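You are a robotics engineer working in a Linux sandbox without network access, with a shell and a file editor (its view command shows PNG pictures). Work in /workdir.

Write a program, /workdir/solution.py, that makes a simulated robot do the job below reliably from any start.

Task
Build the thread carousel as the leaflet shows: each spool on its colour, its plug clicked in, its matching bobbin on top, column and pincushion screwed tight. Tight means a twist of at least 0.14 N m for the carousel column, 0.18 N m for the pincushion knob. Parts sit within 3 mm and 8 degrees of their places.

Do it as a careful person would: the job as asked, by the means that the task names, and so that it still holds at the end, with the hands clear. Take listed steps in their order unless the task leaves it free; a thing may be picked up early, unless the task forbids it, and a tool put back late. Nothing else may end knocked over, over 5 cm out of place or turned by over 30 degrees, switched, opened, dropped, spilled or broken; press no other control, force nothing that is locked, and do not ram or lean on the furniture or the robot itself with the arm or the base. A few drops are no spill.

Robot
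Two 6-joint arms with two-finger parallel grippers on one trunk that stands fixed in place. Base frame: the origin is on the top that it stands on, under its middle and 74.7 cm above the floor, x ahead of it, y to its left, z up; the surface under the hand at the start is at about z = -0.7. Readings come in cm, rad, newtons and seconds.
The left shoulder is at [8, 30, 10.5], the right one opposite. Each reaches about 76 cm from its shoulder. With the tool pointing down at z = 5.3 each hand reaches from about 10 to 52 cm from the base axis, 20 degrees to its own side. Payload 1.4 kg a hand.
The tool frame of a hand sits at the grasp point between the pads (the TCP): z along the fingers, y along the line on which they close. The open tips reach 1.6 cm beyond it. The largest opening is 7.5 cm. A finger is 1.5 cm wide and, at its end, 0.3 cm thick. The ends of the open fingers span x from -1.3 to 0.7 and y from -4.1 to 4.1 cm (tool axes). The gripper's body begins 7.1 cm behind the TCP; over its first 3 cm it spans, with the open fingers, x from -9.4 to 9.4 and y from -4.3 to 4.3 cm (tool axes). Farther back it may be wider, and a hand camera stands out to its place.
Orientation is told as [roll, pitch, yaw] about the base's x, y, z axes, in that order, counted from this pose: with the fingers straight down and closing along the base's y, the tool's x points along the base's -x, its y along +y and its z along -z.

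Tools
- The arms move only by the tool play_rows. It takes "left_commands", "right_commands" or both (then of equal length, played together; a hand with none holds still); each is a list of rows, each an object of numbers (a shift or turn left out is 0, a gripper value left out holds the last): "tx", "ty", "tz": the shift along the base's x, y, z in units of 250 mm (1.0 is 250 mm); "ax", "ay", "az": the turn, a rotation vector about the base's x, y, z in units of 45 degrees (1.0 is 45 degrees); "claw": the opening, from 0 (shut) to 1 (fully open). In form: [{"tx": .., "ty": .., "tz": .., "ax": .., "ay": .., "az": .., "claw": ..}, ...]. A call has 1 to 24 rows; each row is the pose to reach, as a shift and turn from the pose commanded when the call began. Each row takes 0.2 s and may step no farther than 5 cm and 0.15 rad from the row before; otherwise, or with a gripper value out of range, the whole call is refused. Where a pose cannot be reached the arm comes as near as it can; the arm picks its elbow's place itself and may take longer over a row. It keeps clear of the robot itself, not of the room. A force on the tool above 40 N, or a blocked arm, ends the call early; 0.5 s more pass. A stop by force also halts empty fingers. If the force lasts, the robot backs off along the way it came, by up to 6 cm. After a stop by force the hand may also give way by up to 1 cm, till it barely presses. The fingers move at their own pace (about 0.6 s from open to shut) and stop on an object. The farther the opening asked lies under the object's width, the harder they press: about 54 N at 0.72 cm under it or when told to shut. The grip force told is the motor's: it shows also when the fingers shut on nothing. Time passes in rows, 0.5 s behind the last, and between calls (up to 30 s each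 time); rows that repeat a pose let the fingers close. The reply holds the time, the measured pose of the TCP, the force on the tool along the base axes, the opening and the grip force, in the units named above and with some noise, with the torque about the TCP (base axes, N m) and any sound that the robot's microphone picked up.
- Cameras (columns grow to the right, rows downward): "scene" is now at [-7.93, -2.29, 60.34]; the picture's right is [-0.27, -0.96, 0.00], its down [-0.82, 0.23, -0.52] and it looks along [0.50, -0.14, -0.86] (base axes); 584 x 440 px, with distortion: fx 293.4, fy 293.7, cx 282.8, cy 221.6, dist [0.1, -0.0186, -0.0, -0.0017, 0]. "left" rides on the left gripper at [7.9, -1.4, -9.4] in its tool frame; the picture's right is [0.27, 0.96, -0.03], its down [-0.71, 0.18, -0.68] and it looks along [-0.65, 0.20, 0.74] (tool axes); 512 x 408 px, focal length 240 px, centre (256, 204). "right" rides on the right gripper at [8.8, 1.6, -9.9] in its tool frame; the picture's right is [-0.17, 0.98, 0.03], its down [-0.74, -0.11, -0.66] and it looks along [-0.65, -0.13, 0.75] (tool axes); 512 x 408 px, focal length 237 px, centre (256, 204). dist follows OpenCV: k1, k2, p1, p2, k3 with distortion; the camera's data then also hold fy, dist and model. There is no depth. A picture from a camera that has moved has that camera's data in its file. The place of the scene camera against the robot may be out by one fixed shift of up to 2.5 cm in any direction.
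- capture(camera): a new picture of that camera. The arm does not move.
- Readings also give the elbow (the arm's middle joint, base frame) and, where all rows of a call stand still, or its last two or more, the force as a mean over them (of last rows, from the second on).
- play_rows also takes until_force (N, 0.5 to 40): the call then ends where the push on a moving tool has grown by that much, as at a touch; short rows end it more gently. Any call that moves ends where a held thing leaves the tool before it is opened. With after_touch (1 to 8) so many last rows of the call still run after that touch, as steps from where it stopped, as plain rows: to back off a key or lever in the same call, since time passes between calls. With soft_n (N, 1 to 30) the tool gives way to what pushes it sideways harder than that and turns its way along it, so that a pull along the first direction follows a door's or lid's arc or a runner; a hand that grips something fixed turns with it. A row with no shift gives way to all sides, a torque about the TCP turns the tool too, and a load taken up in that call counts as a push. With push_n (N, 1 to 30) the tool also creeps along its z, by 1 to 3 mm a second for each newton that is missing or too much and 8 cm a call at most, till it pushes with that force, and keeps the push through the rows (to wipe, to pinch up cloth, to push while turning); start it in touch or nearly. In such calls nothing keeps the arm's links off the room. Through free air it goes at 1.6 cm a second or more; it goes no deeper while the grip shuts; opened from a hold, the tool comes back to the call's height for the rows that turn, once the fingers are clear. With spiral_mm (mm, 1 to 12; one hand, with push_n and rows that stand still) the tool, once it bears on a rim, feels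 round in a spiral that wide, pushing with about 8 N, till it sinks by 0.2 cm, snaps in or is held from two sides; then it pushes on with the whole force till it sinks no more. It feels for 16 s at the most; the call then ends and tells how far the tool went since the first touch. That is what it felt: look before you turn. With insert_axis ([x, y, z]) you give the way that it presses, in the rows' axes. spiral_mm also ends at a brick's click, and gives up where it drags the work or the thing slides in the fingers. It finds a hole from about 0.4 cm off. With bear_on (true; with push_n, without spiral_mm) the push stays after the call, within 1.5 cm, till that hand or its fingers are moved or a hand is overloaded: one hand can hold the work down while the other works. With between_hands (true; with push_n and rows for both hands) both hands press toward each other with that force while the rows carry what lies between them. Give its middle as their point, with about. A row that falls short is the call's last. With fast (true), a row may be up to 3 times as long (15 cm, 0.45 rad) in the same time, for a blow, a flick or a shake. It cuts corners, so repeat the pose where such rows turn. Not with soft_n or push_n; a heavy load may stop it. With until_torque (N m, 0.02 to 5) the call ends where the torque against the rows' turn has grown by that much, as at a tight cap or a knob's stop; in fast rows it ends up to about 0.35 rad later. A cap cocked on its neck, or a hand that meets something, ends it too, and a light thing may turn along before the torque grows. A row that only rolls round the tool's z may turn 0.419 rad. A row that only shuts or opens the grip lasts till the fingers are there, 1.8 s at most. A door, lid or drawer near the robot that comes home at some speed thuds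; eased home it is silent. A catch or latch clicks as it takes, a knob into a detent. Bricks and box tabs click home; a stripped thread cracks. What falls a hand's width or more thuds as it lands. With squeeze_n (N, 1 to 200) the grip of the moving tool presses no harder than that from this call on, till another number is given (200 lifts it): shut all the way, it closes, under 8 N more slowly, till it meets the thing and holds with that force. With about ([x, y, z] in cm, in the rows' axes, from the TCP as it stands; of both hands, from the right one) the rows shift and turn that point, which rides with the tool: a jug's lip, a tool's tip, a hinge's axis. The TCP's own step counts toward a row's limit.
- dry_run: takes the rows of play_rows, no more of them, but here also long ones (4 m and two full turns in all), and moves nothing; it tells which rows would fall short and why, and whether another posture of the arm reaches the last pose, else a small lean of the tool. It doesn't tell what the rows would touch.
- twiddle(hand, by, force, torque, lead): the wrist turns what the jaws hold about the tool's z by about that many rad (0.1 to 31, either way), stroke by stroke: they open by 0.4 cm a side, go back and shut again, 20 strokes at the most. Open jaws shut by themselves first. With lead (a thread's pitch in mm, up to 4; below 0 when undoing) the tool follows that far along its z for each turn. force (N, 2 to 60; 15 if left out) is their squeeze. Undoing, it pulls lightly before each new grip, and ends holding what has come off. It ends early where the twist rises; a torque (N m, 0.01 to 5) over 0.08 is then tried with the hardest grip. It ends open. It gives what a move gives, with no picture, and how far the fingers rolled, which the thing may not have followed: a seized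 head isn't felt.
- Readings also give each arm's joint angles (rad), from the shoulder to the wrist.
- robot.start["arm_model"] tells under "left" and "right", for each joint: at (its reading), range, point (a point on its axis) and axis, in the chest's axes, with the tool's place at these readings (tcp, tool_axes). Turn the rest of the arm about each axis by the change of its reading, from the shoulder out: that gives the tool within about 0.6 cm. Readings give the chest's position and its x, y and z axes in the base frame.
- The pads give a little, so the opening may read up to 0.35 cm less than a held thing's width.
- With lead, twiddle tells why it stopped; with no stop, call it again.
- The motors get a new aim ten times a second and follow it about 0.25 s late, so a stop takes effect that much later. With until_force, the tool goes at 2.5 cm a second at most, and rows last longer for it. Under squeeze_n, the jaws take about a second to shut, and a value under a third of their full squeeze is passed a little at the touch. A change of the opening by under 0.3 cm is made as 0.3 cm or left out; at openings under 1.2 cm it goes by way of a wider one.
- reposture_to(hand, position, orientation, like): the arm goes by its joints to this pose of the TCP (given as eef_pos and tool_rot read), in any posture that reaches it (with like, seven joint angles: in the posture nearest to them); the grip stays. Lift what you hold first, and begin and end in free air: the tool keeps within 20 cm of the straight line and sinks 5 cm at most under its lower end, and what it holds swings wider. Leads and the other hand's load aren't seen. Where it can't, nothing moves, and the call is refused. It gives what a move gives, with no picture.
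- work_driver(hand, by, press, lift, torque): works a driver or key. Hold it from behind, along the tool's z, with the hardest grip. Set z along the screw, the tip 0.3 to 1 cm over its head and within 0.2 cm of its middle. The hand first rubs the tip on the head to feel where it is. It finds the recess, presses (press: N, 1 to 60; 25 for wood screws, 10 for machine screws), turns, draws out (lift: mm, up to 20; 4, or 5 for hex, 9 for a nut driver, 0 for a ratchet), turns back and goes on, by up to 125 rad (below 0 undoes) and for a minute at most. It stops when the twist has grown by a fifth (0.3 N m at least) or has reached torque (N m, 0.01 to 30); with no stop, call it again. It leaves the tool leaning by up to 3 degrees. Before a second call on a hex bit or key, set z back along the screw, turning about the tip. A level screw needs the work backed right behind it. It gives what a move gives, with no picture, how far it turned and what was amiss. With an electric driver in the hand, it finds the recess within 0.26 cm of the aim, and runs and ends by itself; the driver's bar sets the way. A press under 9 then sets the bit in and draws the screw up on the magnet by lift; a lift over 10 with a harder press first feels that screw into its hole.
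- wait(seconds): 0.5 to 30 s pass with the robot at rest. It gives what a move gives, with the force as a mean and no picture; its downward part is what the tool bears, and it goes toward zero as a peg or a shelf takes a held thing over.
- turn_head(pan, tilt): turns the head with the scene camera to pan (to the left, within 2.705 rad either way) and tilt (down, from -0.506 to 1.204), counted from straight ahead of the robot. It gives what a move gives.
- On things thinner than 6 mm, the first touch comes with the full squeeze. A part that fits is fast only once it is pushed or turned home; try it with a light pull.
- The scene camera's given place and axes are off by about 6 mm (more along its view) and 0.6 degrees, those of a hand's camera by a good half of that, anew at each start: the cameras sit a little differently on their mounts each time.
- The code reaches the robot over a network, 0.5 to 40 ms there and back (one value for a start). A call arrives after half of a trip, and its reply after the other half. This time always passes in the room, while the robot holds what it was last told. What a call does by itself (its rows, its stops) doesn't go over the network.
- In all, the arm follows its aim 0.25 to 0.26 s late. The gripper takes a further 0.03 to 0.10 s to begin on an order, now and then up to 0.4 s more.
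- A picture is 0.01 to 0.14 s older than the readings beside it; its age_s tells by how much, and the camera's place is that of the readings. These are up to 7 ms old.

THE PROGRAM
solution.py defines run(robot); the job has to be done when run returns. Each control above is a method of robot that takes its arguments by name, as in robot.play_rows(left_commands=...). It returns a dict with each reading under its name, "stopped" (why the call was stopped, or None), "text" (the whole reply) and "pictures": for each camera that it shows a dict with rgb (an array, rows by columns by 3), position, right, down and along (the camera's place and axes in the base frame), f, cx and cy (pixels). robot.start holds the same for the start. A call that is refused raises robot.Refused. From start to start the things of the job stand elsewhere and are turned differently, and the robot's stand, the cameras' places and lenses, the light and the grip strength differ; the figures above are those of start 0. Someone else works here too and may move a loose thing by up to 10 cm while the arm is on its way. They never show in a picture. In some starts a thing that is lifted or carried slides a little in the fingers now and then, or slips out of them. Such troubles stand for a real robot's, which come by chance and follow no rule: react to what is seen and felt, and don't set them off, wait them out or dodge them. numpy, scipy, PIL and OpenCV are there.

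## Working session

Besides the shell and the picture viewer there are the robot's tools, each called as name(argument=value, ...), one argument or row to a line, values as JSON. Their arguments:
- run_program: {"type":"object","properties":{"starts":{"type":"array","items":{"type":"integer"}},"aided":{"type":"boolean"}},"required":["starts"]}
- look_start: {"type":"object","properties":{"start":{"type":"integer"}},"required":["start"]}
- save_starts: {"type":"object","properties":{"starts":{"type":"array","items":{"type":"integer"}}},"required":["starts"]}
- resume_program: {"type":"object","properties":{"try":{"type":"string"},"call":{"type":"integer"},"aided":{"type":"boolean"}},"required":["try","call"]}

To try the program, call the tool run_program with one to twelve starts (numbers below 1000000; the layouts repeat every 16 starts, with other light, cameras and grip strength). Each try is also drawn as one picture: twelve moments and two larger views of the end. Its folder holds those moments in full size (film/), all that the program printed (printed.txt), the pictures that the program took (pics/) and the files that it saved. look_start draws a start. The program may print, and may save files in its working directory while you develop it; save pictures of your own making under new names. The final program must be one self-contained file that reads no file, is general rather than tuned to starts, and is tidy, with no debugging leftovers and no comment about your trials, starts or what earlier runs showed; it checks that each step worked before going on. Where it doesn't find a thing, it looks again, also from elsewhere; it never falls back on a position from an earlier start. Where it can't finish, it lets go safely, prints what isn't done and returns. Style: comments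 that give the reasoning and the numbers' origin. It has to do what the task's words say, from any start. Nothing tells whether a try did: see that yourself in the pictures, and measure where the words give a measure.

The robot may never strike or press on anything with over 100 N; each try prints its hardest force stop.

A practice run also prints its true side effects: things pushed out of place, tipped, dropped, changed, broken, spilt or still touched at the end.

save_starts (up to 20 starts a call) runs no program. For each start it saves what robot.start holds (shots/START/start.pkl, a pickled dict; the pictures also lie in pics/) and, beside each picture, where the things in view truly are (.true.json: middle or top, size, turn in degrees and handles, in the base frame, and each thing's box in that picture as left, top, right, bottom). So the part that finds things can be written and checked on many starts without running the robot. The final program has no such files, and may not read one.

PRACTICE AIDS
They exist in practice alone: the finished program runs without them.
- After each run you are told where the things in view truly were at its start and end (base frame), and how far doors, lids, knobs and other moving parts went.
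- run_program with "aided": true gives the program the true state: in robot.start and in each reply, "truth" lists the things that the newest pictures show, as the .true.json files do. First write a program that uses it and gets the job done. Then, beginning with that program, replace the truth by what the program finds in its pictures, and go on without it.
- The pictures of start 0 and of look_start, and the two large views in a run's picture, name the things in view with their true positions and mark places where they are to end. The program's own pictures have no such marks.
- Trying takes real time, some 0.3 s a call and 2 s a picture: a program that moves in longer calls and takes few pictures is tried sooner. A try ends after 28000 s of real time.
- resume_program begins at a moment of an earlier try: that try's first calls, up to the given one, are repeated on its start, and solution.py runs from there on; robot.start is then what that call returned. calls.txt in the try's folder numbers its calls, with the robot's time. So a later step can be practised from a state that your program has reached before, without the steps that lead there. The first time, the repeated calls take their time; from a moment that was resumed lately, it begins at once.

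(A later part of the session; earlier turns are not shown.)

```bash
cd /workdir && cat src/90_build*
```

```text
# ---------------------------------------------------------------- building

# For each kind, its height over the seat (cm) where it meets its post, where it is surely past the post's chamfer, and
# where only the thread or the click is left.
DEPTHS = {'column': (1.15, 0.8, 0.5), 'spool': (2.4, 1.95, 0), 'plug': (1.44, 1.0, 0.45), 'bobbin': (1.3, 0.85, 0),
          'thimble': (1.6, 1.1, 0), 'dish': (1.45, 1.0, 0), 'knob': (1.05, 0.9, 0.7)}
PITCH = 0.125  # both studs are M8


class Slot:
    """A part's place on the carousel, on top of another part or at a point of the base's deck."""

    def __init__(self, kind, paint=None, at=None, under=None, over=0.0):
        self.kind, self.paint, self.under = kind, paint, under
        self.foot = at if under is None else under.foot + over * EZ
        self.seat = Pose(self.foot + KINDS[kind][0].height / 2 * EZ)
        self.depth, self.entered, self.short = DEPTHS[kind]
        self.thing, self.done = None, False

    def __str__(self):
        return f'{self.paint} {self.kind}' if self.paint else self.kind

    @property
    def spool(self):
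        """The slot of the spool that this one rides on, if any."""
        return self.under and (self.under if self.under.kind == 'spool' else self.under.spool)

    @property
    def height(self):
        """How far its thing is over the seat."""
        return self.thing.seat.p[2] - self.seat.p[2]

    def vacate(self, bench):
        self.thing.leave()
        bench.seat(self.thing, None)
        self.thing, self.done = None, False

    def takes(self, thing):
        return thing.kind == self.kind and not thing.seat and (self.kind not in ('spool', 'bobbin') or thing.paint == self.paint)


def leaflet_steps(paints):
    """The slots in the leaflet's order, given the colours of the base's discs."""
    column = Slot('column', at=DECK * EZ)
    spools = [Slot('spool', paint, at=post) for paint, post in zip(paints, POSTS[1:])]
    plugs = [Slot('plug', spool.paint, under=spool, over=4.5 - 1.44) for spool in spools]
    bobbins = [Slot('bobbin', plug.paint, under=plug, over=2.4) for plug in plugs]
    dish = Slot('dish', under=column, over=8.8)
    return [column, *spools, *plugs, *bobbins, Slot('thimble', at=POSTS[0]), dish, Slot('knob', under=dish, over=0.4)]


def see_carousel(arm):
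    view = arm.look()
    arm.rig.bench.follow_carousel(view)
    return view


def measure(slot, view, highest=FAR):
    """Checks that a slot's thing is on its post and notes how high it sits. Bad news is checked from other sides."""
    rig, thing = view.arm.rig, slot.thing
    for looks_left in (2, 1, 0):
        score, pose = rig.bench.sighted(thing, slot.seat, view, 0.05, slot.depth)
        there, height = (score or 0) > 0.33, max(pose.p[2] - slot.seat.p[2], 0)  # an empty post scores up to 0.25
        note('height', slot, score or 0.0, pose.p[2] - slot.seat.p[2])
        if there and height < highest or not looks_left:
            break
        view = look_over(rig, pose.p, 22, unit(pose.p - view.pose.p), slant=0.8)
        rig.bench.follow_carousel(view)
    if not there:
        slot.vacate(rig.bench)
        raise Setback(f'the {thing} is not on its post')
    rig.bench.seat(thing, slot.seat.shifted(height * EZ))
    if height > highest:
        if not slot.short:  # it has stuck on the way down, so it is to be taken off and put on again
            slot.vacate(rig.bench)
            thing.pose = thing.last
        slot.done = False
        raise Setback(f'the {slot} sits {10 * height:.0f} mm too high')
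    return view


def fit_on(grasp, slot):
    """Lowers the held thing onto its post as far as it goes in this grip, and lets go."""
    arm, thing, bench = grasp.arm, grasp.thing, grasp.arm.rig.bench
    foot, clear = thing.shape.at(0), slot.depth + 0.4
    seat = square(bench.base.pose @ slot.seat, grasp.across)

    def hand(height):
        return seat.shifted(height * EZ) @ arm.grip.inv

    def offset():
        return (arm.pose @ arm.grip)(foot) - seat(foot)

    def lower(height):
        """Whether it goes down to a height. A plug's stem is a tight fit that takes some 6 N."""
        for stir in (0, 0.25):  # where it stands on the post's chamfer, a small circle lets it drop
            arm.sink(hand(height - stir - 0.45 * (thing.kind != 'plug')), stir)
            if thing.kind == 'plug':
                arm.push(arm.postures([hand(height - 0.2)])[0], 8)
            note('lower', stir, offset(), height, arm.value('ft_force'))
            if norm(offset()[:2]) > 0.8:
                raise Setback(f'the {thing} has gone down beside its post')
            if offset()[2] < height:
                return True
        return False

    hover(arm, hand(clear), (2.5, 1.6, 0.8))
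    # Thing and post are lined up in one picture. Its error lies along the line of sight, so that is where to try next.
    for dodge in (0, 0, -0.16, 0.16, 0, -0.32, 0.32):
        for tries_left in (3, 2, 1, 0):
            view = see_carousel(arm)
            see_grip(arm, view)
            seat = square(bench.base.pose @ slot.seat, grasp.across)
            if slot.spool:  # it has a millimetre of play on its pin
                score, spool = bench.sighted(slot.spool.thing, slot.spool.seat, view, 0.1, 0)
                if score is not None and score < 0.2:
                    slot.spool.done = False
                    raise Setback(f'the {slot.spool} does not show in its place')
                seat.p[:2] = spool.p[:2]
            seat.p += dodge * unit((seat.p - view.pose.p) * [1, 1, 0])
            note('align', dodge, offset() - clear * EZ, (arm.pose @ arm.grip).axis, err(arm))
            if arm.pose.angle_to(hand(clear)) > 0.1:  # it has turned in the fingers
                if hand_costs(arm, [hand(slot.short)], arm.gap + 1.6, clear, seat.p, arm.rig.obstacles())[0] == np.inf:
                    raise Setback(f'the {thing} has turned too far in the fingers')
            elif not tries_left or norm(offset()[:2]) < 0.1 and abs(offset()[2] - clear) < 0.3:
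                break
            arm.settle(hand(clear))
        if lower(slot.entered):
            break
        arm.settle(hand(clear))
    else:
        raise Setback(f'the {thing} does not go onto its post')
    bench.seat(thing, slot.seat.shifted(slot.short * EZ))
    slot.thing = thing
    if offset()[2] > slot.short + 0.2:
        lower(slot.short + 0.25)
    if thing.kind == 'plug':
        arm.push(arm.posture, 0)
    let_go(arm)


def press(rig, slot):
    """Holds a plug by its pin and pushes on its collar until it clicks."""
    plug, solids, gap = slot.thing, rig.obstacles([slot.thing]), 2.2
    hands = [square(plug.pose, across) @ grip_of(plug, lean, height=3.05).inv
             for lean in (0, -10, -20, -30) for across in heading(np.arange(24) * 15 * DEG)]
    options = []
    for arm in rig.arms:
        # The wrist's motors are weak, so the push has to pass close by their axes.
        levers = [norm(arm.chain.jacobian(q, arm.chain.tool(q)[0])[3:, 2]) for q in arm.postures(hands)]
        costs = hand_costs(arm, hands, gap, 2.5, plug.pose.p, solids) + 0.15 * np.array(levers)
        options.append((costs.min(), arm, plug.pose.inv @ hands[costs.argmin()]))
    cost, arm, hold = min(options, key=lambda option: option[0])
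    note('press', cost, arm.side)
    if cost == np.inf:
        raise NoWay(f'neither hand can press the {slot}')
    hover(arm, plug.pose @ hold, (3.5, 2.5), gap)
    measure(slot, see_carousel(arm))
    arm.settle(plug.pose @ hold)
    arm.fingers(0, 200)
    start = arm.aimed
    for force in range(12, 43, 5):  # push fits take up to 25 N, and the joints' friction eats a fifth
        with contextlib.suppress(Setback):  # the robot takes the click for the plug's leaving the fingers, and stops
            arm.push(start, force)
        note('push', force, arm.gap, arm.value('ft_force'), arm.pose.p - (plug.pose @ hold).p, rig.sounds)
        if rig.clicked:
            break
    arm.push(start, 0)
    arm.fingers(gap)
    arm.glide(arm.pose.shifted(2.5 * EZ))
    measure(slot, see_carousel(arm), 0.3 if rig.clicked else 0.08)


def stroke_for(rig, thing):
    """The arm, grip and clockwise run of finger directions that turn a thing on the middle stud farthest at one go."""
    best, solids, yaws = (0, None), rig.obstacles([thing]), np.arange(72, 0, -1) * 5 * DEG
    for arm, lean in itertools.product(rig.arms, (0, -10, -20, -30, -40, -50)):
        grip = grip_of(thing, lean, height=8.45 if thing.kind == 'column' else None)
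        hands = [square(thing.pose, across) @ grip.inv for across in heading(yaws)]
        costs = hand_costs(arm, hands, PINCH[thing.kind][2], 0.3, thing.pose.p, solids, watched=False)
        first = costs.argmax()
        good = np.r_[np.roll(costs < 2.2, -first), False]
        ends = np.nonzero(~good)[0]
        k = np.diff(ends).argmax()
        run = yaws[first] - np.arange(ends[k] + 1, ends[k + 1] - 3) * 5 * DEG  # the last 15 degrees are for tightening
        worth = min(len(run), 36) + 0.3 * lean - 0.1 * norm(thing.pose.p - arm.foot)
        if len(run) > 10 and (best[1] is None or worth > best[0]):
            entry = square(thing.pose, heading(run.mean())).shifted(4 * EZ) @ grip.inv
            if arm.margin(arm.postures([entry]))[0] > 0.04:
                best = (worth, (arm, grip, run))
    if best[1] is None:
        raise NoWay(f'neither hand can turn the {thing}')
    return best[1]


def screw(rig, slot):
    """Turns the column or the knob down its stud, stroke by stroke, and tightens it."""
    thing, gap = slot.thing, PINCH[slot.kind][2]
    arm, grip, yaws = stroke_for(rig, thing)
    first, middle, last = yaws[0], yaws.mean(), yaws[-1]
    note('stroke', arm.side, grip.axis, np.ptp(yaws) / DEG)

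    def hand(yaw):
        return square(thing.pose, heading(yaw)) @ grip.inv

    def yaw():
        return middle + wrap(np.arctan2(arm.pose.R[1, 1], arm.pose.R[0, 1]) - middle)

    def arc(start, end, step):
        return [hand(angle) for angle in np.linspace(start, end, int(abs(end - start) / step) + 2)]

    def tighten():
        """Whether steps of 2 degrees with the hardest grip bring the twist up to twice what is asked."""
        start, twists = yaw(), []
        arm.fingers(0, 200)
        for step in range(1, 8):
            arm.follow([arm.pose, hand(start - 0.03 * step)])
            twists.append(arm.twist())
            note('tighten', twists[-1], arm.value('moment'), ((arm.aimed - arm.posture) * 1000).round())
            if twists[-1] > 0.36 and step > 1:
                return True
        return np.mean(twists[-3:]) > 0.27  # the base turned along; that still is half as much again as is asked

    hover(arm, hand(middle), (4,), gap)
    measure(slot, see_carousel(arm))
    arm.settle(hand(middle))
    for stroke in range(int(2 * np.pi * (slot.height + 0.3) / PITCH / (first - last)) + 3):
        arm.follow(arc(yaw(), first, 0.3), fast=True)
        if stroke % 3 == 0:
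            measure(slot, see_carousel(arm))
        arm.settle(hand(first))
        arm.fingers(0, 36 / thing.shape.radius)  # with a friction of 0.45, the pads then slip at about 0.3 N m
        with contextlib.suppress(Setback):  # the stop at the seat
            arm.follow(arc(first, last, 0.13), until_torque=0.25)
        note('turned', (first - yaw()) / DEG, arm.gap, arm.value('gripper_force'), arm.twist())
        rig.bench.seat(thing, slot.seat.shifted(max(slot.height - PITCH * (first - yaw()) / 2 / np.pi, 0) * EZ))
        tight = (yaw() > last + 0.035 or slot.height == 0) and tighten()
        arm.fingers(gap)
        if tight:
            break
    arm.follow(arc(yaw(), middle, 0.3), fast=True)
    arm.glide(hand(middle).shifted(4 * EZ), 0.8)
    measure(slot, see_carousel(arm), 0.22)
    if not tight:
        raise Setback(f'the {thing} is not screwed home')


def fill(rig, slot):
    """Brings a part to its slot and fastens it there."""
    bench = rig.bench
    thing = slot.thing or min(filter(slot.takes, bench.things), key=lambda thing: (thing.setbacks, not thing.pose))
    try:
        for _ in range(6):
            if slot.thing:
                break
            if not thing.pose:
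                seek(rig, thing)
            if thing.kind == 'plug' or not thing.as_usual(thing.pose):  # which end is which shows only from close above
                bench.follow(thing, look_over(rig, thing.pose.p, 19), afresh=True)
            goal = (bench.base.pose @ slot.seat).shifted(slot.short * EZ)
            take, place, stopover = next_carry(rig, thing, goal, slot.depth + 1.3 - slot.short) or make_room(rig, thing)
            pick(take)
            if stopover:
                put_down(place, stopover)
            else:
                rig.sounds.clear()
                fit_on(place, slot)
        if not slot.thing:
            raise Setback(f'the {thing} gets no nearer to its place')
        if slot.kind == 'plug':
            press(rig, slot)
        elif slot.short:
            screw(rig, slot)
        else:
            measure(slot, see_carousel(min(rig.arms, key=lambda arm: norm(arm.pose.p - thing.pose.p))), 0.25)
    except Setback:
        thing.setbacks += 1
        raise
    bench.seat(thing, slot.seat)
    slot.done = True


def inspect(rig, slots):
    """A last look at the top part of each stack, which can only be right if those under it are."""
    view = look_over(rig, rig.bench.base.pose(6 * EZ), 24, slant=0.7)
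    rig.bench.follow_carousel(view)
    for slot in slots:
        if not any(other.under is slot for other in slots):
            view = measure(slot, view, 0.35)


def build(rig, slots):
    """Works on the first slot that isn't done, with the hands drawn back and emptied after each setback."""
    setbacks, upset = collections.Counter(), False
    while slot := next((slot for slot in slots if not slot.done), None):
        try:
            if upset:
                recover(rig)
            checkpoint(rig, slot, slots)
            fill(rig, slot)
            upset = False
            if all(slot.done for slot in slots):
                inspect(rig, slots)
        except Setback as setback:
            note('SETBACK', setback)
            setbacks[slot], upset = setbacks[slot] + 1, True
            if setbacks[slot] == 8:
                raise
            print(f'Setback: {setback}.')


def run(robot):
    rig, slots = Rig(robot), leaflet_steps(THREADS)
    try:
        views = rig.set_up()
        rig.bench.find_all(views, rig.bench.things)
        for thing in rig.bench.things:
            if not thing.pose:  # what isn't known can't be kept clear of
                with contextlib.suppress(Setback):
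                    views = seek(rig, thing, views)
        if not rig.bench.base.pose:
            raise Setback('the base is not to be found')
        slots = leaflet_steps(rig.bench.disc_paints(views))
        build(rig, slots)
    except Setback as setback:
        print(f'Stopped: {setback}.')
        with contextlib.suppress(Setback):
            recover(rig)
    for arm in rig.arms:
        with contextlib.suppress(Setback):
            arm.park()
    undone = [str(slot) for slot in slots if not slot.done]
    print(f'Not done: {", ".join(undone)}.' if undone else 'The carousel is built.')
```

```bash
cd /workdir && cat src/60_bench*
```

```text
# ---------------------------------------------------------------- finding the things

# Ranges of hue (degrees) and saturation against the grey mat, with room for the light's cast.
PAINTS = {'red': (-25, 17, 0.35, 9), 'yellow': (43, 70, 0.45, 9), 'green': (90, 165, 0.2, 9), 'blue': (-165, -105, 0.25, 9),
          'purple': (-85, -30, 0.25, 9), 'wood': (27, 50, 0.2, 0.62), 'brown': (8, 36, 0.18, 0.9)}
CREAM = np.array([2.33, 0.33, -1.67], np.float32)  # lightness plus twice the warmth: a plug has 6 % more red than blue
THREADS = ('red', 'yellow', 'green', 'blue')
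# Each kind's shape, and the ways it can rest on the mat, the usual one first: degrees from upright, height of its middle.
KINDS = {'base': (BASE, {0: 0}), 'block': (BLOCK, {90: 1.0}), 'column': (COLUMN, {91: 1.53, 0: 5.125}),
         'dish': (DISH, {0: 0.7, 180: 0.7}), 'knob': (KNOB, {0: 2.475, 62: 2.2, 90: 2.1}), 'spool': (SPOOL, {0: 2.25, 90: 1.65}),
         'bobbin': (BOBBIN, {0: 0.585, 90: 1.03}), 'plug': (PLUG, {96: 0.85}), 'thimble': (THIMBLE, {0: 1.0, 98: 0.85, 180: 1.0})}


def painted(colours, paint):
    low, high, least, most = PAINTS[paint]
    hue, saturation = np.angle(colours, True), np.abs(colours)
    return (hue > low) & (hue < high) & (saturation > least) & (saturation < most)


class Thing:
    def __init__(self, kind, paint=None):
        self.kind, self.paint = kind, paint
        self.shape, self.tilts = KINDS[kind]
        self.drawn = self.shape  # what is matched to pictures: for the base, all that is fitted on it too
        self.pose, self.last = None, None  # where it rests; while it is held or lost, where it rested last
        self.seat = None  # its pose on the base, once it is fitted
        self.setbacks = 0

    def __str__(self):
        return f'{self.paint} {self.kind}' if self.kind in ('spool', 'bobbin') else self.kind

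    def leave(self):
        self.pose, self.last = None, self.pose or self.last

    def as_usual(self, pose):
        return abs(pose.axis[2] - np.cos(next(iter(self.tilts)) * DEG)) < 0.05

    def resting(self, tilt, count):
        """The ways it can rest over the origin at a tilt, in so many directions if that shows."""
        R = turn(tilt * DEG * EY)
        poses = [Pose(self.tilts[tilt] * EZ, R)]
        if self.kind == 'block':  # it may also stand on its narrow side
            poses.append(Pose(BLOCK.half[1] * EZ, R @ turn(90 * DEG * EZ)))
        yaws = np.linspace(0, 2 * np.pi, count if tilt or self.kind == 'base' else 1, endpoint=False)
        return [pose.turned(yaw * EZ, pose.p) for pose in poses for yaw in yaws]

    def likeness(self, view, pose):
        score = view.scores(self.drawn, pose)[0]
        if self.kind != 'plug':
            return score
        # A plug's edges are faint, but all along it is lighter and warmer than the mat on both sides.
        stations = np.linspace(-1.5, 1.5, 11)
        axis = pose(np.outer(stations, EZ))
        out = np.outer(PLUG.radius_at(stations) + 0.3, unit(np.cross(pose.axis, pose.p - view.pose.p)))
        middle, *sides = (np.log(sample(view.image, view.project(axis + k * out)) + 6) @ CREAM for k in (0, 1, -1))
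        return 0.7 * score + 0.45 * np.mean(np.tanh((middle - np.max(sides, 0)) / 0.08) * view.shows(axis))

    def refit(self, views, pose, reaches=(3, 2, 1.5, 1.5)):
        """Slides and turns a resting pose onto the views' edges; gives its score over the views that show it."""
        views = [view for view in views if view.share(self.drawn, pose) > 0.6 * self.shape.least_seen]
        if not views:
            return 0, pose
        pose = fit(views, self.drawn, pose, [1, 1, 0, 0, 0, 0.3], reaches=reaches)
        scores = np.array([self.likeness(view, pose) for view in views])
        # Near views count most. One that doesn't show the thing counts less, as something may be in its way.
        weights = [(view.share(self.drawn, pose) / view.grain(pose.p)) ** 2 + 1e-9 for view in views] * np.exp(2 * scores)
        odds = 1 if self.as_usual(pose) else 0.9 if self.setbacks else 0.8
        return odds * np.average(scores, weights=weights), pose

    def match(self, view, views, pixel, tilts=None):
        """The resting pose near a pixel's ray that fits best, with its score."""
        size = max(self.shape.height, 2 * self.shape.radius)
        results = []
        for tilt in tilts or self.tilts:
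            poses = [pose.shifted(view.on_plane(pixel, pose.p[2]) * [1, 1, 0]) for pose in self.resting(tilt, 30)]
            grain = view.grain(poses[0].p)
            step = max(size / 22, 1.2 * grain)
            blur = min(int(0.7 * step / grain), 5)
            for _, pose in view.search(self.drawn, poses, lattice(0.45 * size, step), blur)[:3]:
                score, pose = self.refit([view], pose, (2 + 2 * blur, 2 + blur, 2))
                turns = {'base': (72, 144, 216, 288), 'plug': (180,), 'column': (180,)}.get(self.kind, ())
                results += [(score, pose)] + [self.refit([view], pose.turned(a * DEG * EZ, pose.p)) for a in turns]
        results = [self.refit(views, pose) for _, pose in sorted(results, key=lambda result: -result[0])[:3]]
        return max(results, key=lambda result: result[0])


class Bench:
    """What lies where on the mat."""

    def __init__(self, rig):
        self.rig = rig
        self.things = [Thing('base', 'wood'), Thing('block', 'brown'), Thing('column', 'wood'), Thing('dish', 'yellow'),
                       Thing('knob', 'purple'), *(Thing(kind, paint) for kind in ('spool', 'bobbin') for paint in THREADS),
                       *(Thing('plug') for _ in THREADS), Thing('thimble')]
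        self.base = self.things[0]

    def all(self, kind):
        return [thing for thing in self.things if thing.kind == kind]

    @property
    def fitted(self):
        return [thing for thing in self.things if thing.seat]

    def solids(self, but=()):
        return [solid for thing in self.things if thing.pose and thing not in but for solid in thing.shape.solids(thing.pose)]

    def room_at(self, point):
        return min((solid.distance(point) for solid in self.solids()), default=FAR)

    def unknown(self, view):
        """The pixels that look at the mat, and that no known thing accounts for."""
        if view.open_mat is None:
            places = view.on_plane(np.indices(view.sight.shape[::-1]).T.astype(float), 1.5)
            view.open_mat = view.shows(places) & self.rig.on_mat(places) & (norm(places - view.pose.p) < 60)
            view.open_mat &= ~view.patch(self.rig.stand(self.rig.leaflet(CARD)), 4)  # it shows the same things
            view.colour = view.colours(view.open_mat if view.open_mat.any() else view.sight >= 0)
        mask = view.open_mat.copy()
        for solid in self.solids():
            mask &= ~view.patch(solid.corners(), int(0.2 / view.grain(solid.pose.p)) + 2)
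        return mask

    def covered(self, spots, view):
        """Which spots of the mat a picture shows from near enough, with room round each for a small thing."""
        around = spots[:, None] + lattice(1.8, 1.8) + EZ
        shown = view.past(self.solids()).shows(around.reshape(-1, 3)).reshape(len(spots), -1)
        return shown.all(1) & (norm(spots - view.pose.p) < 42)

    def blobs(self, view, paint):
        """Patches of a paint that nothing accounts for: sharpness of the view there, area (cm2), view and pixel."""
        mask = (self.unknown(view) & painted(view.colour, paint)).astype(np.uint8)
        mask = cv2.morphologyEx(cv2.morphologyEx(mask, cv2.MORPH_OPEN, np.ones((2, 2))), cv2.MORPH_CLOSE, np.ones((7, 7)))
        _, _, stats, middles = cv2.connectedComponentsWithStats(mask)
        grains = [view.grain(view.on_plane(middle, 1)) for middle in middles]
        return [(1 / grain, count * grain ** 2, view, middle)
                for grain, count, middle in zip(grains, stats[:, cv2.CC_STAT_AREA], middles)][1:]

    def spots(self, views):
        """Light or dark spots of about a centimetre that nothing accounts for, as view and pixel.

        Those come first that show in every picture of their place: a glint on the robot is elsewhere in the next one.
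        """
        spots, maps, worth = [], [], []
        for view in views:
            gy, gx = np.gradient(cv2.GaussianBlur(np.log(view.image + 6) @ CREAM, (0, 0), 3))
            (gxy, gxx), gyy = np.gradient(gx), np.gradient(gy, axis=0)
            bend = np.abs(gxx + gyy) / 2 - np.hypot((gxx - gyy) / 2, gxy)  # the lesser curvature: lines have none
            near, unknown = cv2.dilate(bend, np.ones((13, 13))), self.unknown(view)
            peaks = (bend == near) & (bend > 0.001) & unknown & (np.abs(view.colour) < 0.25)
            spots += [(view, pixel) for pixel in np.argwhere(peaks)[:, ::-1].astype(float)]
            worth += list(0.4 * np.log(np.minimum(bend[peaks], 0.006)))
            maps.append(np.where(unknown, np.log(np.clip(near / 0.001, 0.3, 6)), 0))
        if not spots:
            return []
        places = np.array([view.on_plane(pixel, 1) for view, pixel in spots])
        votes = np.array([sample(votes, view.project(places), cv2.INTER_NEAREST) for view, votes in zip(views, maps)])
        worth = worth + votes.sum(0) / ((votes != 0).sum(0) + 1)
        likely = self.rig.may_lie(places, 1)
        return [spots[k] for k in np.argsort(-worth) if likely[k]]

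    def find(self, thing, views):
        """Looks for a painted thing in some pictures, among what no other thing accounts for."""
        face = 1.6 * thing.shape.radius * max(thing.shape.height, 1.6 * thing.shape.radius)
        blobs = [blob for view in views for blob in self.blobs(view, thing.paint) if blob[1] > 0.2 * face]
        best = (0.45, None)
        for _, _, view, pixel in sorted(blobs, key=lambda b: -b[0] * min(b[1] / face, 1.5 * face / b[1]))[:4]:
            best = max(best, thing.match(view, views, pixel), key=lambda result: result[0])
            if best[0] > 0.7:
                break
        note('painted', thing, best[0])
        thing.pose = best[1]

    def find_pale(self, things, views):
        """Looks for white plugs or the steel thimble, which have no colour to go by."""
        def missing():
            return {thing.kind: thing for thing in things if not thing.pose}

        def accept(least):
            for score, pose, kind in sorted(found, key=lambda result: -result[0]):
                if score > least and kind in missing() and self.rig.may_lie(pose.p, 1) and self.room_at(pose.p) > 0.3:
                    note('pale', kind, score, len(tried))
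                    missing()[kind].pose = pose

        tried, found = [], []
        for view, pixel in self.spots(views):
            place = view.on_plane(pixel, 1)
            if not missing() or len(tried) > 10 + 4 * len(views):
                break
            if self.room_at(place) > 0.8 and not any(norm(place - other) < 1.8 and by is view for other, by in tried):
                tried.append((place, view))
                found += [(*thing.match(view, views, pixel), kind) for kind, thing in missing().items()]
                accept(0.65)
        accept(0.44)  # the edge of a shadow scores up to about this much

    def find_all(self, views, things):
        for thing in things:
            if thing.paint:
                self.find(thing, views)
        for thing in self.fitted:
            thing.pose = self.base.pose and self.base.pose @ thing.seat
        if not all(thing.paint for thing in things):
            self.find_pale([thing for thing in things if not thing.paint], views)

    def follow(self, thing, view, afresh=False):
        """Corrects a loose thing's pose from a close picture; afresh, it may also lie quite differently."""
        view = view.past(self.solids([thing]))
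        guesses = [thing.pose, view.search(thing.shape, [thing.pose], lattice(1.0, 0.07))[0][1]]
        score, pose = max((thing.refit([view], pose) for pose in guesses), key=lambda result: result[0])
        if afresh:
            score, pose = max((score, pose), thing.match(view, [view], view.project(thing.pose.p)), key=lambda result: result[0])
        score = max(score, view.scores(thing.shape, pose)[0])  # in the hand's shadow, edges tell more than lightness
        note('follow', thing, score, pose.p - thing.pose.p, pose.angle_to(thing.pose) / DEG, view.anchored)
        if score < (0.36 if thing.paint or afresh else 0.26):  # the bare mat scores up to 0.2
            thing.leave()
            raise Setback(f'the {thing} is not where it was')
        thing.pose = pose

    def review(self, view):
        """Looks anew for the loose things that a picture should show in their places and doesn't. Gives those that moved."""
        moved = []
        for thing in self.things[1:] if view.anchored else ():
            if thing.pose and not thing.seat and norm(thing.pose.p - view.pose.p) < 36 and view.share(thing.shape, thing.pose) > 0.9:
                clear = view.past_load().past(self.solids([thing])).share(thing.shape, thing.pose) > 0.9
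                if clear and view.scores(thing.shape, thing.pose, lattice(0.6, 0.1)).max() < 0.2:
                    thing.leave()
                    self.find_all([view], [thing])
                    note('REVIEW', thing, thing.pose and thing.pose.p - thing.last.p)
                    moved += [thing] if thing.pose else []
                    thing.pose = thing.pose or thing.last  # it is sought when its turn comes
        return moved

    def seat(self, thing, seat):
        """Notes a thing's pose on the base, or with None that it isn't on it."""
        thing.seat, thing.pose = seat, seat and self.base.pose @ seat
        self.base.drawn = Assembly([(BASE, Pose())] + [(other.shape, other.seat) for other in self.fitted])

    def follow_carousel(self, view):
        """Corrects the carousel's pose, and the hand's against it, from a close picture."""
        base = self.base
        if view.share(base.drawn, base.pose) < base.drawn.least_seen:
            return
        guess = view.search(base.drawn, [base.pose], lattice(0.8, 0.08))[0][1]
        loose = [1, 1, 0.04, 0.003, 0.003, 0.1] if view.anchored else [1, 1, 0.3, 0.01, 0.01, 0.1]
        seen = fit([view.past_load()], base.drawn, guess, loose, reaches=(5, 3, 2, 1.5, 1.5))
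        score = view.past_load().scores(base.drawn, seen)[0]
        note('carousel', score, seen.p - base.pose.p, turn_of(seen.R @ base.pose.R.T) / DEG, view.anchored)
        if score < 0.4:
            for thing in [base] + self.fitted:
                thing.leave()
            raise Setback('the carousel is not where it was')
        if view.anchored:
            base.pose = Pose(seen.p * [1, 1, 0], swing(seen.axis, EZ) @ seen.R)
        view.pose = base.pose @ seen.inv @ view.pose
        view.arm.is_at(view.pose @ view.arm.camera.inv)
        for thing in self.fitted:
            thing.pose = base.pose @ thing.seat

    def sighted(self, thing, seat, view, play, rise):
        """Where a fitted thing is in a picture, within some play and rise of a seat: score (None if hidden) and pose."""
        own = [(thing.shape, seat)]
        shape = Assembly([(other.shape, other.seat) for other in self.fitted if other is not thing] + own, own)
        view = view.past_load()
        if view.shows(view.trace(shape, self.base.pose)[0]).sum() < 0.3 * len(view.trace(thing.shape, self.base.pose @ seat)[0]):
            return None, self.base.pose @ seat
        guess = view.search(shape, [self.base.pose], np.outer(np.arange(0, rise + 0.01, 0.05), EZ))[0][1]
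        pose = fit([view], shape, guess, [play, play, min(rise, 0.1), 0, 0, 0])
        note('sighted', thing, view.scores(shape, pose)[0], pose.p - self.base.pose.p)
        return view.scores(shape, pose)[0], pose @ seat

    def disc_paints(self, views):
        """The colours of the four discs round the spools' pins."""
        votes = np.zeros((4, 4))
        for view, (k, post) in itertools.product(views, enumerate(POSTS[1:])):
            self.unknown(view)
            points = self.base.pose(ring(post, 1.4, 0.3)[0])
            u, v = np.round(view.project(points[view.shows(points)])).astype(int).T
            votes[k] += [np.abs(view.colour[v, u]) @ painted(view.colour[v, u], paint) for paint in THREADS]
        return [THREADS[k] for k in max(itertools.permutations(range(4)), key=lambda order: votes[range(4), order].sum())]
```

```bash
cd /workdir && cat src/50_rig* && cat dev/build.sh dev/rec.py dev/ed.py dev/s dev/n
```

```text
# ---------------------------------------------------------------- the robot on its mat

# The leaflet is an A3 card that leans back by 30 degrees; its frame is at the middle of its lower edge.
CARD = np.array([(0, -21, 0), (0, 21, 0), (0, 21, 29.7), (0, -21, 29.7)])
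LEAFLET = Wire([chain(CARD[[0, 1, 2, 3, 0]], 1.0)], 0.8)
MAT_HALF, MAT_FRONT, MAT_BACK = 56, -59, 18  # the mat's edges from the leaflet's foot, less 3 cm
# Spots round an arm's foot (bearing toward the other arm, reach) whose pictures overlap to cover all that it reaches.
SURVEY = ((-0.75, 32), (-0.35, 50), (0.1, 55), (0.55, 50), (0.05, 29), (0, 11), (1.35, 25), (0.75, 30))


class Rig:
    """The robot's two arms, where it stands on the mat, and what is around it."""

    def __init__(self, robot):
        self.robot, self.state, self.sounds = robot, dict(robot.start), []
        ruling = sum(ruling_of(View(robot.start['pictures'][side])) for side in ('left', 'right'))
        self.stand = Pose(0.5 * EZ, turn(-np.angle(ruling) / 4 * EZ))  # the robot's base frame on the mat
        self.arms = [Arm(self, 'left'), Arm(self, 'right')]
        self.bench = Bench(self)
        self.leaflet, self.chance = None, np.random.default_rng(0)

    def call(self, name, **arguments):
        try:
            reply = getattr(self.robot, name)(**arguments)
        except self.robot.Refused as refusal:
            raise Setback(f'the robot refused: {refusal}') from refusal
        self.state.update(reply)
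        self.sounds += [str(reply[key]) for key in reply if 'sound' in key or 'heard' in key]
        return reply

    @property
    def clicked(self):
        return any('snap' in sound or 'click' in sound for sound in self.sounds)

    @property
    def desk(self):
        """A frame on the mat, square to it, at the middle of the leaflet's foot."""
        return Pose(self.stand(self.leaflet.p) * [1, 1, 0])

    def fixtures(self):
        """The head camera's mast with its foot, and each arm's plate and first motor."""
        solids = [Solid(self.stand, 5.2, 3), Solid.rod(self.stand.p, self.stand((-8, 0, 58)), 2.6)]
        for arm in self.arms:
            plate = self.stand @ Pose(arm.chain.foot - EZ)
            solids += [Solid(plate, 4.25, 11, 1), Solid(plate, 3.7, 11)]
        return solids

    def furniture(self):
        solids = self.fixtures()
        if self.leaflet:
            solids += [Solid(self.stand @ self.leaflet @ Pose((4, 0, 14)), 4.1, 21.1, 16),
                       Solid(self.desk.shifted(80 * EY), 200, 10, 200)]  # the wall, 10 cm or more left of the mat
        return solids

    def obstacles(self, but=()):
        solids, base = [Solid(Pose(-10 * EZ), 300, 300, 10)] + self.furniture() + self.bench.solids(but), self.bench.base
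        if base.last and not base.pose:  # someone has moved it, by 10 cm at most
            solids += [Solid(s.pose, s.half[0] + 10, s.half[1]) for t in [base] + self.bench.fitted for s in t.shape.solids(t.last)]
        return solids

    def on_mat(self, points):
        local = self.desk.inv(points)
        return (np.abs(local[..., 1]) < MAT_HALF) & (local[..., 0] > MAT_FRONT) & (local[..., 0] < MAT_BACK)

    def may_lie(self, points, slack=0.0):
        """Whether a part may lie at each point: on the mat, in reach, and neither in the furniture nor behind the leaflet."""
        reach = np.min([norm(points - arm.foot) for arm in self.arms], 0)
        free = np.min([solid.distance(points) for solid in self.furniture()], 0)
        local = self.desk.inv(points)
        behind = (local[..., 0] > 0) & (np.abs(local[..., 1]) < 22)
        return self.on_mat(points) & (reach < 62 + 4 * slack) & (free > 1.5 - slack) & ~behind

    def mat_spots(self):
        """Points 3 cm apart before the robot, wherever a part may lie."""
        spots = self.stand(lattice(66, 3) + 69 * EX) * [1, 1, 0]
        return spots[self.may_lie(spots)]

    def find_leaflet(self):
        """Looks for the leaflet with the head camera: it is in the arms' way, and it tells where the wall is."""
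        for pan, tilt in ((0, 0.8), (0.35, 0.8), (-0.35, 0.8), (0, 0.6)):
            self.call('turn_head', pan=pan, tilt=tilt)
            view = View(self.robot.capture(camera='scene')['pictures']['scene'])
            guesses = [Pose((55, 0, 0.5), turn(yaw * DEG * EZ) @ self.stand.R.T @ turn(30 * DEG * EY))
                       for yaw in range(-12, 13, 2)]
            poses = [fit([view], LEAFLET, pose, [3, 3, 0.7, 0.02, 0.03, 0.1], reaches=(6, 4, 3, 2, 2))
                     for _, pose in view.search(LEAFLET, guesses, lattice(32, 0.7), blur=2)[:4]]
            pose = max(poses, key=lambda pose: view.scores(LEAFLET, pose)[0])
            if view.scores(LEAFLET, pose)[0] > 0.55:
                self.leaflet = pose
                return
        raise Setback('the leaflet is not to be seen')

    def refine_leaflet(self, views):
        """The head camera is good to 3 cm only, and parts stand that near the leaflet."""
        pose = self.stand @ self.leaflet
        for view in views:
            view.sight = np.minimum(view.frame(), view.arm.shape().sight(view))
        shifts = lattice(5, 0.3)
        foot = Pose((*pose.p[:2], 0.45), swing(EY, unit(pose.R[:, 1] * [1, 1, 0])) @ turn(30 * DEG * EY))
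        guesses = [foot.turned(yaw * DEG * EZ, foot.p) for yaw in (-3, -1.5, 0, 1.5, 3)]
        scores = np.array([sum(view.scores(LEAFLET, guess, shifts, 2) for view in views) for guess in guesses])
        k, j = np.unravel_index(scores.argmax(), scores.shape)
        pose = fit(views, LEAFLET, guesses[k].shifted(shifts[j]), [1, 1, 0.02, 0, 0, 0.03], reaches=(5, 3, 2))
        self.leaflet = self.stand.inv @ pose
        for view in views:
            view.arm.screen(view)

    def set_up(self):
        """Finds the cameras on their brackets, the leaflet, and the arms' errors. Gives pictures of the whole mat."""
        for arm in self.arms:
            arm.travel(arm.rest, WIDEST)
        self.find_leaflet()
        surveys = [self.survey(arm) for arm in self.arms]
        left, right = map(self.calibrate, self.arms, surveys)
        self.join(left, right)
        self.refine_leaflet(left + right)
        return left + right

    def survey(self, arm):
        """Pictures of an arm's half of the mat from some 30 cm up."""
        arm.other.park()
        spots = [self.stand(arm.chain.foot + reach * heading(np.array(bearing * arm.inward))) for bearing, reach in SURVEY]
        return [view for spot in spots if self.on_mat(spot) and (view := arm.look_at(spot, 33))]

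    def calibrate(self, arm, survey):
        """Fits an arm's errors to the camera poses that the grid gave. Gives the same pictures with their exact poses."""
        rough = [view for view in survey if view.anchored]
        if len(rough) < 3:
            raise Setback(f'the {arm.side} camera does not make out the mat')
        arm.find_camera([view.picture for view in survey])
        hands = [view.pose @ arm.camera.inv for view in rough]
        hubs = np.array([hand(-arm.chain.hand) for hand in hands])
        read = np.array([arm.chain.joints(view.posture)[3] for view in rough])
        # The grid tells places only up to whole squares: take the stand at which all wrists agree on the squares' phase.
        stands = [self.stand.turned(yaw * EZ, self.stand.p) for yaw in np.arange(-9, 9, 0.2) * DEG]
        phases = np.array([np.exp(2j * np.pi / CELL * (hubs - stand(read))).sum(0) for stand in stands])
        best = np.abs(phases[:, :2]).sum(1).argmax()
        self.stand = stands[best].shifted(np.angle(phases[best]) * CELL / 2 / np.pi)
        for view, hand, squares in zip(rough, hands, np.round((hubs - self.stand(read)) / CELL)):
            arm.records.append((view.posture, hand.shifted(-squares * [CELL, CELL, 0])))
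        arm.calibrate()
        return [arm.view_of(view.picture, view.posture) for view in survey]

    def join(self, left, right):
        """Shifts the right arm and its pictures by whole squares, until both hands show the same colours at the same places."""
        spots = self.stand(lattice(30, 0.6) + 35 * EX + EZ)

        def colours(views, spots):
            shown = np.array([view.shows(spots) & (norm(spots - view.pose.p) < 55) for view in views])
            maps = [view.colours(view.sight == FAR) for view in views]
            seen = [sample(np.dstack([m.real, m.imag]), view.project(spots)) for m, view in zip(maps, views)]
            return (seen * shown[..., None]).sum(0) / (shown.sum(0)[:, None] + 0.5)

        shifts, known = lattice(2.3 * CELL, CELL), colours(left, spots)
        agreement = [np.sum(known * colours(right, spots - shift)) for shift in shifts]
        arm, shift = self.arms[1], shifts[np.argmax(agreement)]
        note('join', shift, np.sort(agreement)[::-1][:3] / np.max(agreement))
        arm.mount = arm.mount.shifted(shift)
        arm.records = [(posture, hand.shifted(shift)) for posture, hand in arm.records]
        for view in right:
            view.pose = view.pose.shifted(shift)
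        self.find_stand()
        for arm in self.arms:
            arm.calibrate()

    def find_stand(self):
        """In their home postures, the hands are where they are read to within 3 mm; that ties the base frame down."""
        def between(left, right):
            return Pose((left + right) / 2, swing(EY, unit((left - right) * [1, 1, 0])))

        truly = between(*(arm.places(arm.home)[0] for arm in self.arms))
        self.stand = truly @ between(*(arm.chain.tool(arm.home)[0] for arm in self.arms)).inv
#!/bin/bash
# build.sh final | [experiment.py] [checkpoint.pkl]
cd /workdir
if [ "$1" = final ]; then python3 dev/strip.py; else cat src/*.py dev/rec.py > solution.py
for f in "$@"; do case $f in *.pkl) python3 -c "import base64,sys;print('import base64\nCK=pickle.loads(base64.b64decode(%r))'%base64.b64encode(open('$f','rb').read()))" >> solution.py;; *) cat $f >> solution.py;; esac; done; fi
python3 -m py_compile solution.py && wc -l solution.py

# ---- dev only
import pickle, time, traceback, sys
np.set_printoptions(precision=2, suppress=True, linewidth=220)
class Recorder:
    def __init__(s, robot):
        s.robot, s.start, s.Refused, s.n = robot, robot.start, robot.Refused, 0
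        s.f = open('log.pkl', 'wb'); pickle.dump(dict(robot.start), s.f); s.truth = robot.start.get('truth'); s.t=0
        s.known = set(robot.start) | {'text', 'pictures', 'stopped', 'truth', 'taken'}
    def __getattr__(s, name):
        def call(**kw):
            t=time.time()
            try: r = getattr(s.robot, name)(**kw)
            except s.Refused as e:
                pickle.dump((name, kw, str(e)), s.f); s.f.flush(); s.n += 1
                note('REFUSED', name, str(e)[:200]); raise
            finally: s.t+=time.time()-t
            s.n += 1
            pickle.dump((name, kw, dict(r)), s.f); s.f.flush()
            if r.get('truth'): s.truth = r['truth']
            ex = {k: v for k, v in r.items() if k not in s.known and 'joints allow' not in k and 'mean force' not in k and 'so far' not in k}
            if name == 'dry_run': ex = {k: v for k, v in ex.items() if 'short' in k}
            if ex or r.get('stopped'): note('   reply', name, r.get('stopped'), str(ex)[:300])
            return r
        return call
NOTES = None; REC = None; RIG = [None]
def note(*a):
    t = RIG[0].state['clock'] if RIG[0] else 0
    print(f'[{REC.n if REC else 0} {t:.0f}s]', *[round(float(x), 3) if isinstance(x, (float, np.floating)) else x for x in a], file=NOTES or sys.stdout, flush=True)
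_init = Rig.__init__
def _i(self, robot): self.state = dict(robot.start); RIG[0] = self; _init(self, robot)
Rig.__init__ = _i
_run = globals().get('run')
def run(robot):
    global NOTES, REC
    NOTES = open('notes.txt', 'w'); REC = Recorder(robot); t = time.time()
    try: globals().get('experiment', _run)(REC)
    except Exception: note(traceback.format_exc()); print(traceback.format_exc()[-150:])
    _flush(); print(f'real {time.time()-t:.0f} in calls {REC.t:.0f} cpu {time.process_time():.0f} calls {REC.n}')
def tr(name, k=None):
    T = [t for t in REC.truth or [] if t['name'].endswith(name)]
    if len(T) > 1: T = [t for t in T if t['centre'][2] > 3]
    return [(t['centre'], t['yaw'], t['tilt']) for t in T]
SHOW = []
_look = Arm.look
def _l(self):
    v = _look(self); _flush(); SHOW.append((v, REC.n)); return v
def _flush():
    while SHOW:
        v, n = SHOW.pop(); rig = RIG[0]; a = v.arm
        with open('views.pkl', 'ab') as f: pickle.dump((n, a.side, _pp(v.pose), v.anchored, v.posture, dump(rig)), f)
        im = cv2.resize((255 * (v.rgb[..., ::-1] / 255) ** .75).astype(np.uint8), None, fx=2, fy=2, interpolation=cv2.INTER_CUBIC)
        items = [(t.shape, t.pose, (0, 0, 255)) for t in rig.bench.things if t.pose] + ([(a.held.shape, v.pose @ a.camera.inv @ a.grip, (255, 0, 255))] if a.held else [])
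        for shape, pose, c in items:
            if unit(pose.p - v.pose.p) @ v.pose.axis > .2:
                P, uv, _ = v.trace(shape, pose)
                for x, y in np.round(uv[v.shows(P)] * 2 + .5).astype(int) if len(P) else (): im[y, x] = c
        cv2.imwrite(f'v{n:04d}.jpg', im, [cv2.IMWRITE_JPEG_QUALITY, 92, cv2.IMWRITE_JPEG_SAMPLING_FACTOR, cv2.IMWRITE_JPEG_SAMPLING_FACTOR_444])
_call = Rig.call
def _c(self, name, **k): _flush(); return _call(self, name, **k)
Arm.look = _l; Rig.call = _c
def _pp(x): return None if x is None else (x.p, x.R)
def _up(x): return None if x is None else Pose(*x)
def dump(rig):
    return dict(stand=_pp(rig.stand), leaflet=_pp(rig.leaflet), state={k: v for k, v in rig.state.items() if k not in ('pictures', 'truth')},
        arms=[dict(aim=_pp(a.aim), mount=_pp(a.mount), residue=_pp(a.residue), camera=_pp(a.camera), grip=_pp(a.grip), offsets=a.offsets, 
                   chain=vars(a.chain), records=[(q, _pp(h)) for q, h in a.records], held=a.held and rig.bench.things.index(a.held)) for a in rig.arms],
        things=[{k: (('P', _pp(v)) if isinstance(v, Pose) else v) for k, v in vars(t).items() if k not in ('shape', 'tilts', 'drawn')} for t in rig.bench.things],
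        extra=getattr(rig, 'extra', None))
def checkpoint(rig, label='', slots=None):
    if slots: rig.extra = [s.paint for s in slots[1:5]], [(s.thing and rig.bench.things.index(s.thing), s.done) for s in slots]
    n = REC.n + globals().get('CK', {}).get('n', 0)
    pickle.dump(dict(dump(rig), n=n), open(f'ck{n:04d}.pkl', 'wb')); note('CHECKPOINT', n, label)
def restore(robot, D=None):
    D = D or CK; rig = Rig.__new__(Rig); RIG[0] = rig
    rig.robot, rig.state, rig.sounds, rig.stand, rig.leaflet = robot, {**D['state'], **{k: v for k, v in robot.start.items() if k != 'arm_model'}}, [], _up(D['stand']), _up(D['leaflet'])
    rig.bench = Bench(rig); rig.arms = []; rig.extra = D['extra']
    for t, d in zip(rig.bench.things, D['things']):
        for k, v in d.items(): setattr(t, k, _up(v[1]) if isinstance(v, tuple) and v[:1] == ('P',) else v)
    for side, d in zip(('left', 'right'), D['arms']):
        a = Arm.__new__(Arm); a.rig, a.side, a.inward, a.shapes = rig, side, 1 if side == 'right' else -1, {}
        a.chain = Chain.__new__(Chain); vars(a.chain).update(d['chain'])
        for k in ('aim', 'mount', 'residue', 'camera', 'grip'): setattr(a, k, _up(d[k]))
        a.planned = a.grip; a.offsets, a.sure, a.records = d['offsets'], False, [(q, _up(h)) for q, h in d['records']]
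        a.held = None if d['held'] is None else rig.bench.things[d['held']]; rig.arms.append(a)
    rig.chance = np.random.default_rng(0)
    for t in rig.bench.fitted:
        if rig.bench.base.pose: rig.bench.seat(t, t.seat)
    return rig

def err(arm):
    """true less believed place of the held thing, against the base"""
    T = REC and REC.truth or []; rig = arm.rig; b = [t for t in T if t['name'] == 'carousel base']; p = (arm.pose @ arm.grip).p - rig.bench.base.pose.p - 2.2 * EZ
    E = [rig.stand.R @ np.subtract(t['centre'], b[0]['centre']) - p for t in T if b and t['name'].endswith(arm.held.kind)]
    return ('err', min(E, key=norm))[1] if E else ''
def resume(robot, upto=99):
    rig = restore(robot); slots = leaflet_steps(rig.extra[0])
    for s, (k, d) in zip(slots, rig.extra[1]): s.thing, s.done = k and rig.bench.things[k], d
    build(rig, slots[:upto])
    for a in rig.arms: a.park()
def sub(p,*pairs):
    import glob; p=glob.glob('/workdir/src/'+p+'*')[0] if p[0].isdigit() else p
    s=open(p).read()
    for a,b in zip(pairs[::2],pairs[1::2]):
        assert s.count(a)==1,(p,a,s.count(a))
        s=s.replace(a,b)
    open(p,'w').write(s)
#!/usr/bin/env python3
"""only the unusual notes of runs"""
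import sys,re,glob
for r in sys.argv[1:]:
  for d in sorted(glob.glob(f'/workdir/runs/{r}*')):
    print('==',d.split('/')[-1]); slot=''; al=0; shown=0
    for l in open(d+'/notes.txt'):
        l=re.sub(r' +',' ',l.strip()).replace('[ ','[').replace(' ]',']').replace('np.float64','').replace('array',''); m=re.match(r'\[(\d+) (\d+)s\] (.*)',l)
        if not m: print(l[:160]); continue
        n,t,b=m.groups(); w=b.split(); f=[float(x) for x in re.findall(r'-?\d+\.?\d*(?:e-?\d+)?',b)]; k=w[0]; show=False
        if k=='CHECKPOINT': slot=' '.join(w[2:])
        elif k=='plan': show=not f or f[0]>4 or 'inf' in b
        elif k=='grip': show=f[0]<.4 or max(map(abs,f[5:8]))>4
        elif k=='align': show=f[0]!=0 and f[0]!=al or len(f)>9 and max(map(abs,f[7:10]))>.22; al=f[0]
        elif k=='lower': show=f[3]>f[4]+.1 and not f[0] or max(abs(f[1]),abs(f[2]))>.4
        elif k=='height': show=f[0]<.45
        elif k=='follow': show=f[0]<.42 or max(map(abs,f[1:3]))>.4 or f[4]>12 or 'False' in b
        elif k=='carousel': show=f[0]<.55 or 'False' in b and max(map(abs,f[1:4]))>.4
        elif k=='sighted': show=f[0]<.4
        elif k=='at': show=max(map(abs,f))>.3
        elif k=='push': show=f[0]>25
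        elif k=='reply': show=not b.endswith("None {'stops so far': 1}") and "'snap'" not in b and 'torque grew' not in b and 'dry_run' not in b
        elif k in('gap','press','stroke','turned'): pass
        elif k=='tighten': show=f[0]>.55
        elif k=='settle': show=f[0]>0 and max(map(abs,f[1:4]))>.35
        else: show=True
        shown+=show
        if show and shown<40: print(n,re.sub(r'(\.\d\d)\d+',r'\1',re.sub(r'\b0\.','.',b))[:130], '@'+slot if k in('align','lower','carousel','UNSETTLED','at','reply') else '')
#!/bin/bash
# notes of a run, compact:  n RUN [grep -v pattern]
d=$(ls -d /workdir/runs/$1* | tail -1); grep -v -E "${2:-^$}" $d/notes.txt | sed 's/  */ /g; s/\[ /[/g; s/ \]/]/g; s/\b0\././g' | cut -c1-${W:-170}
```

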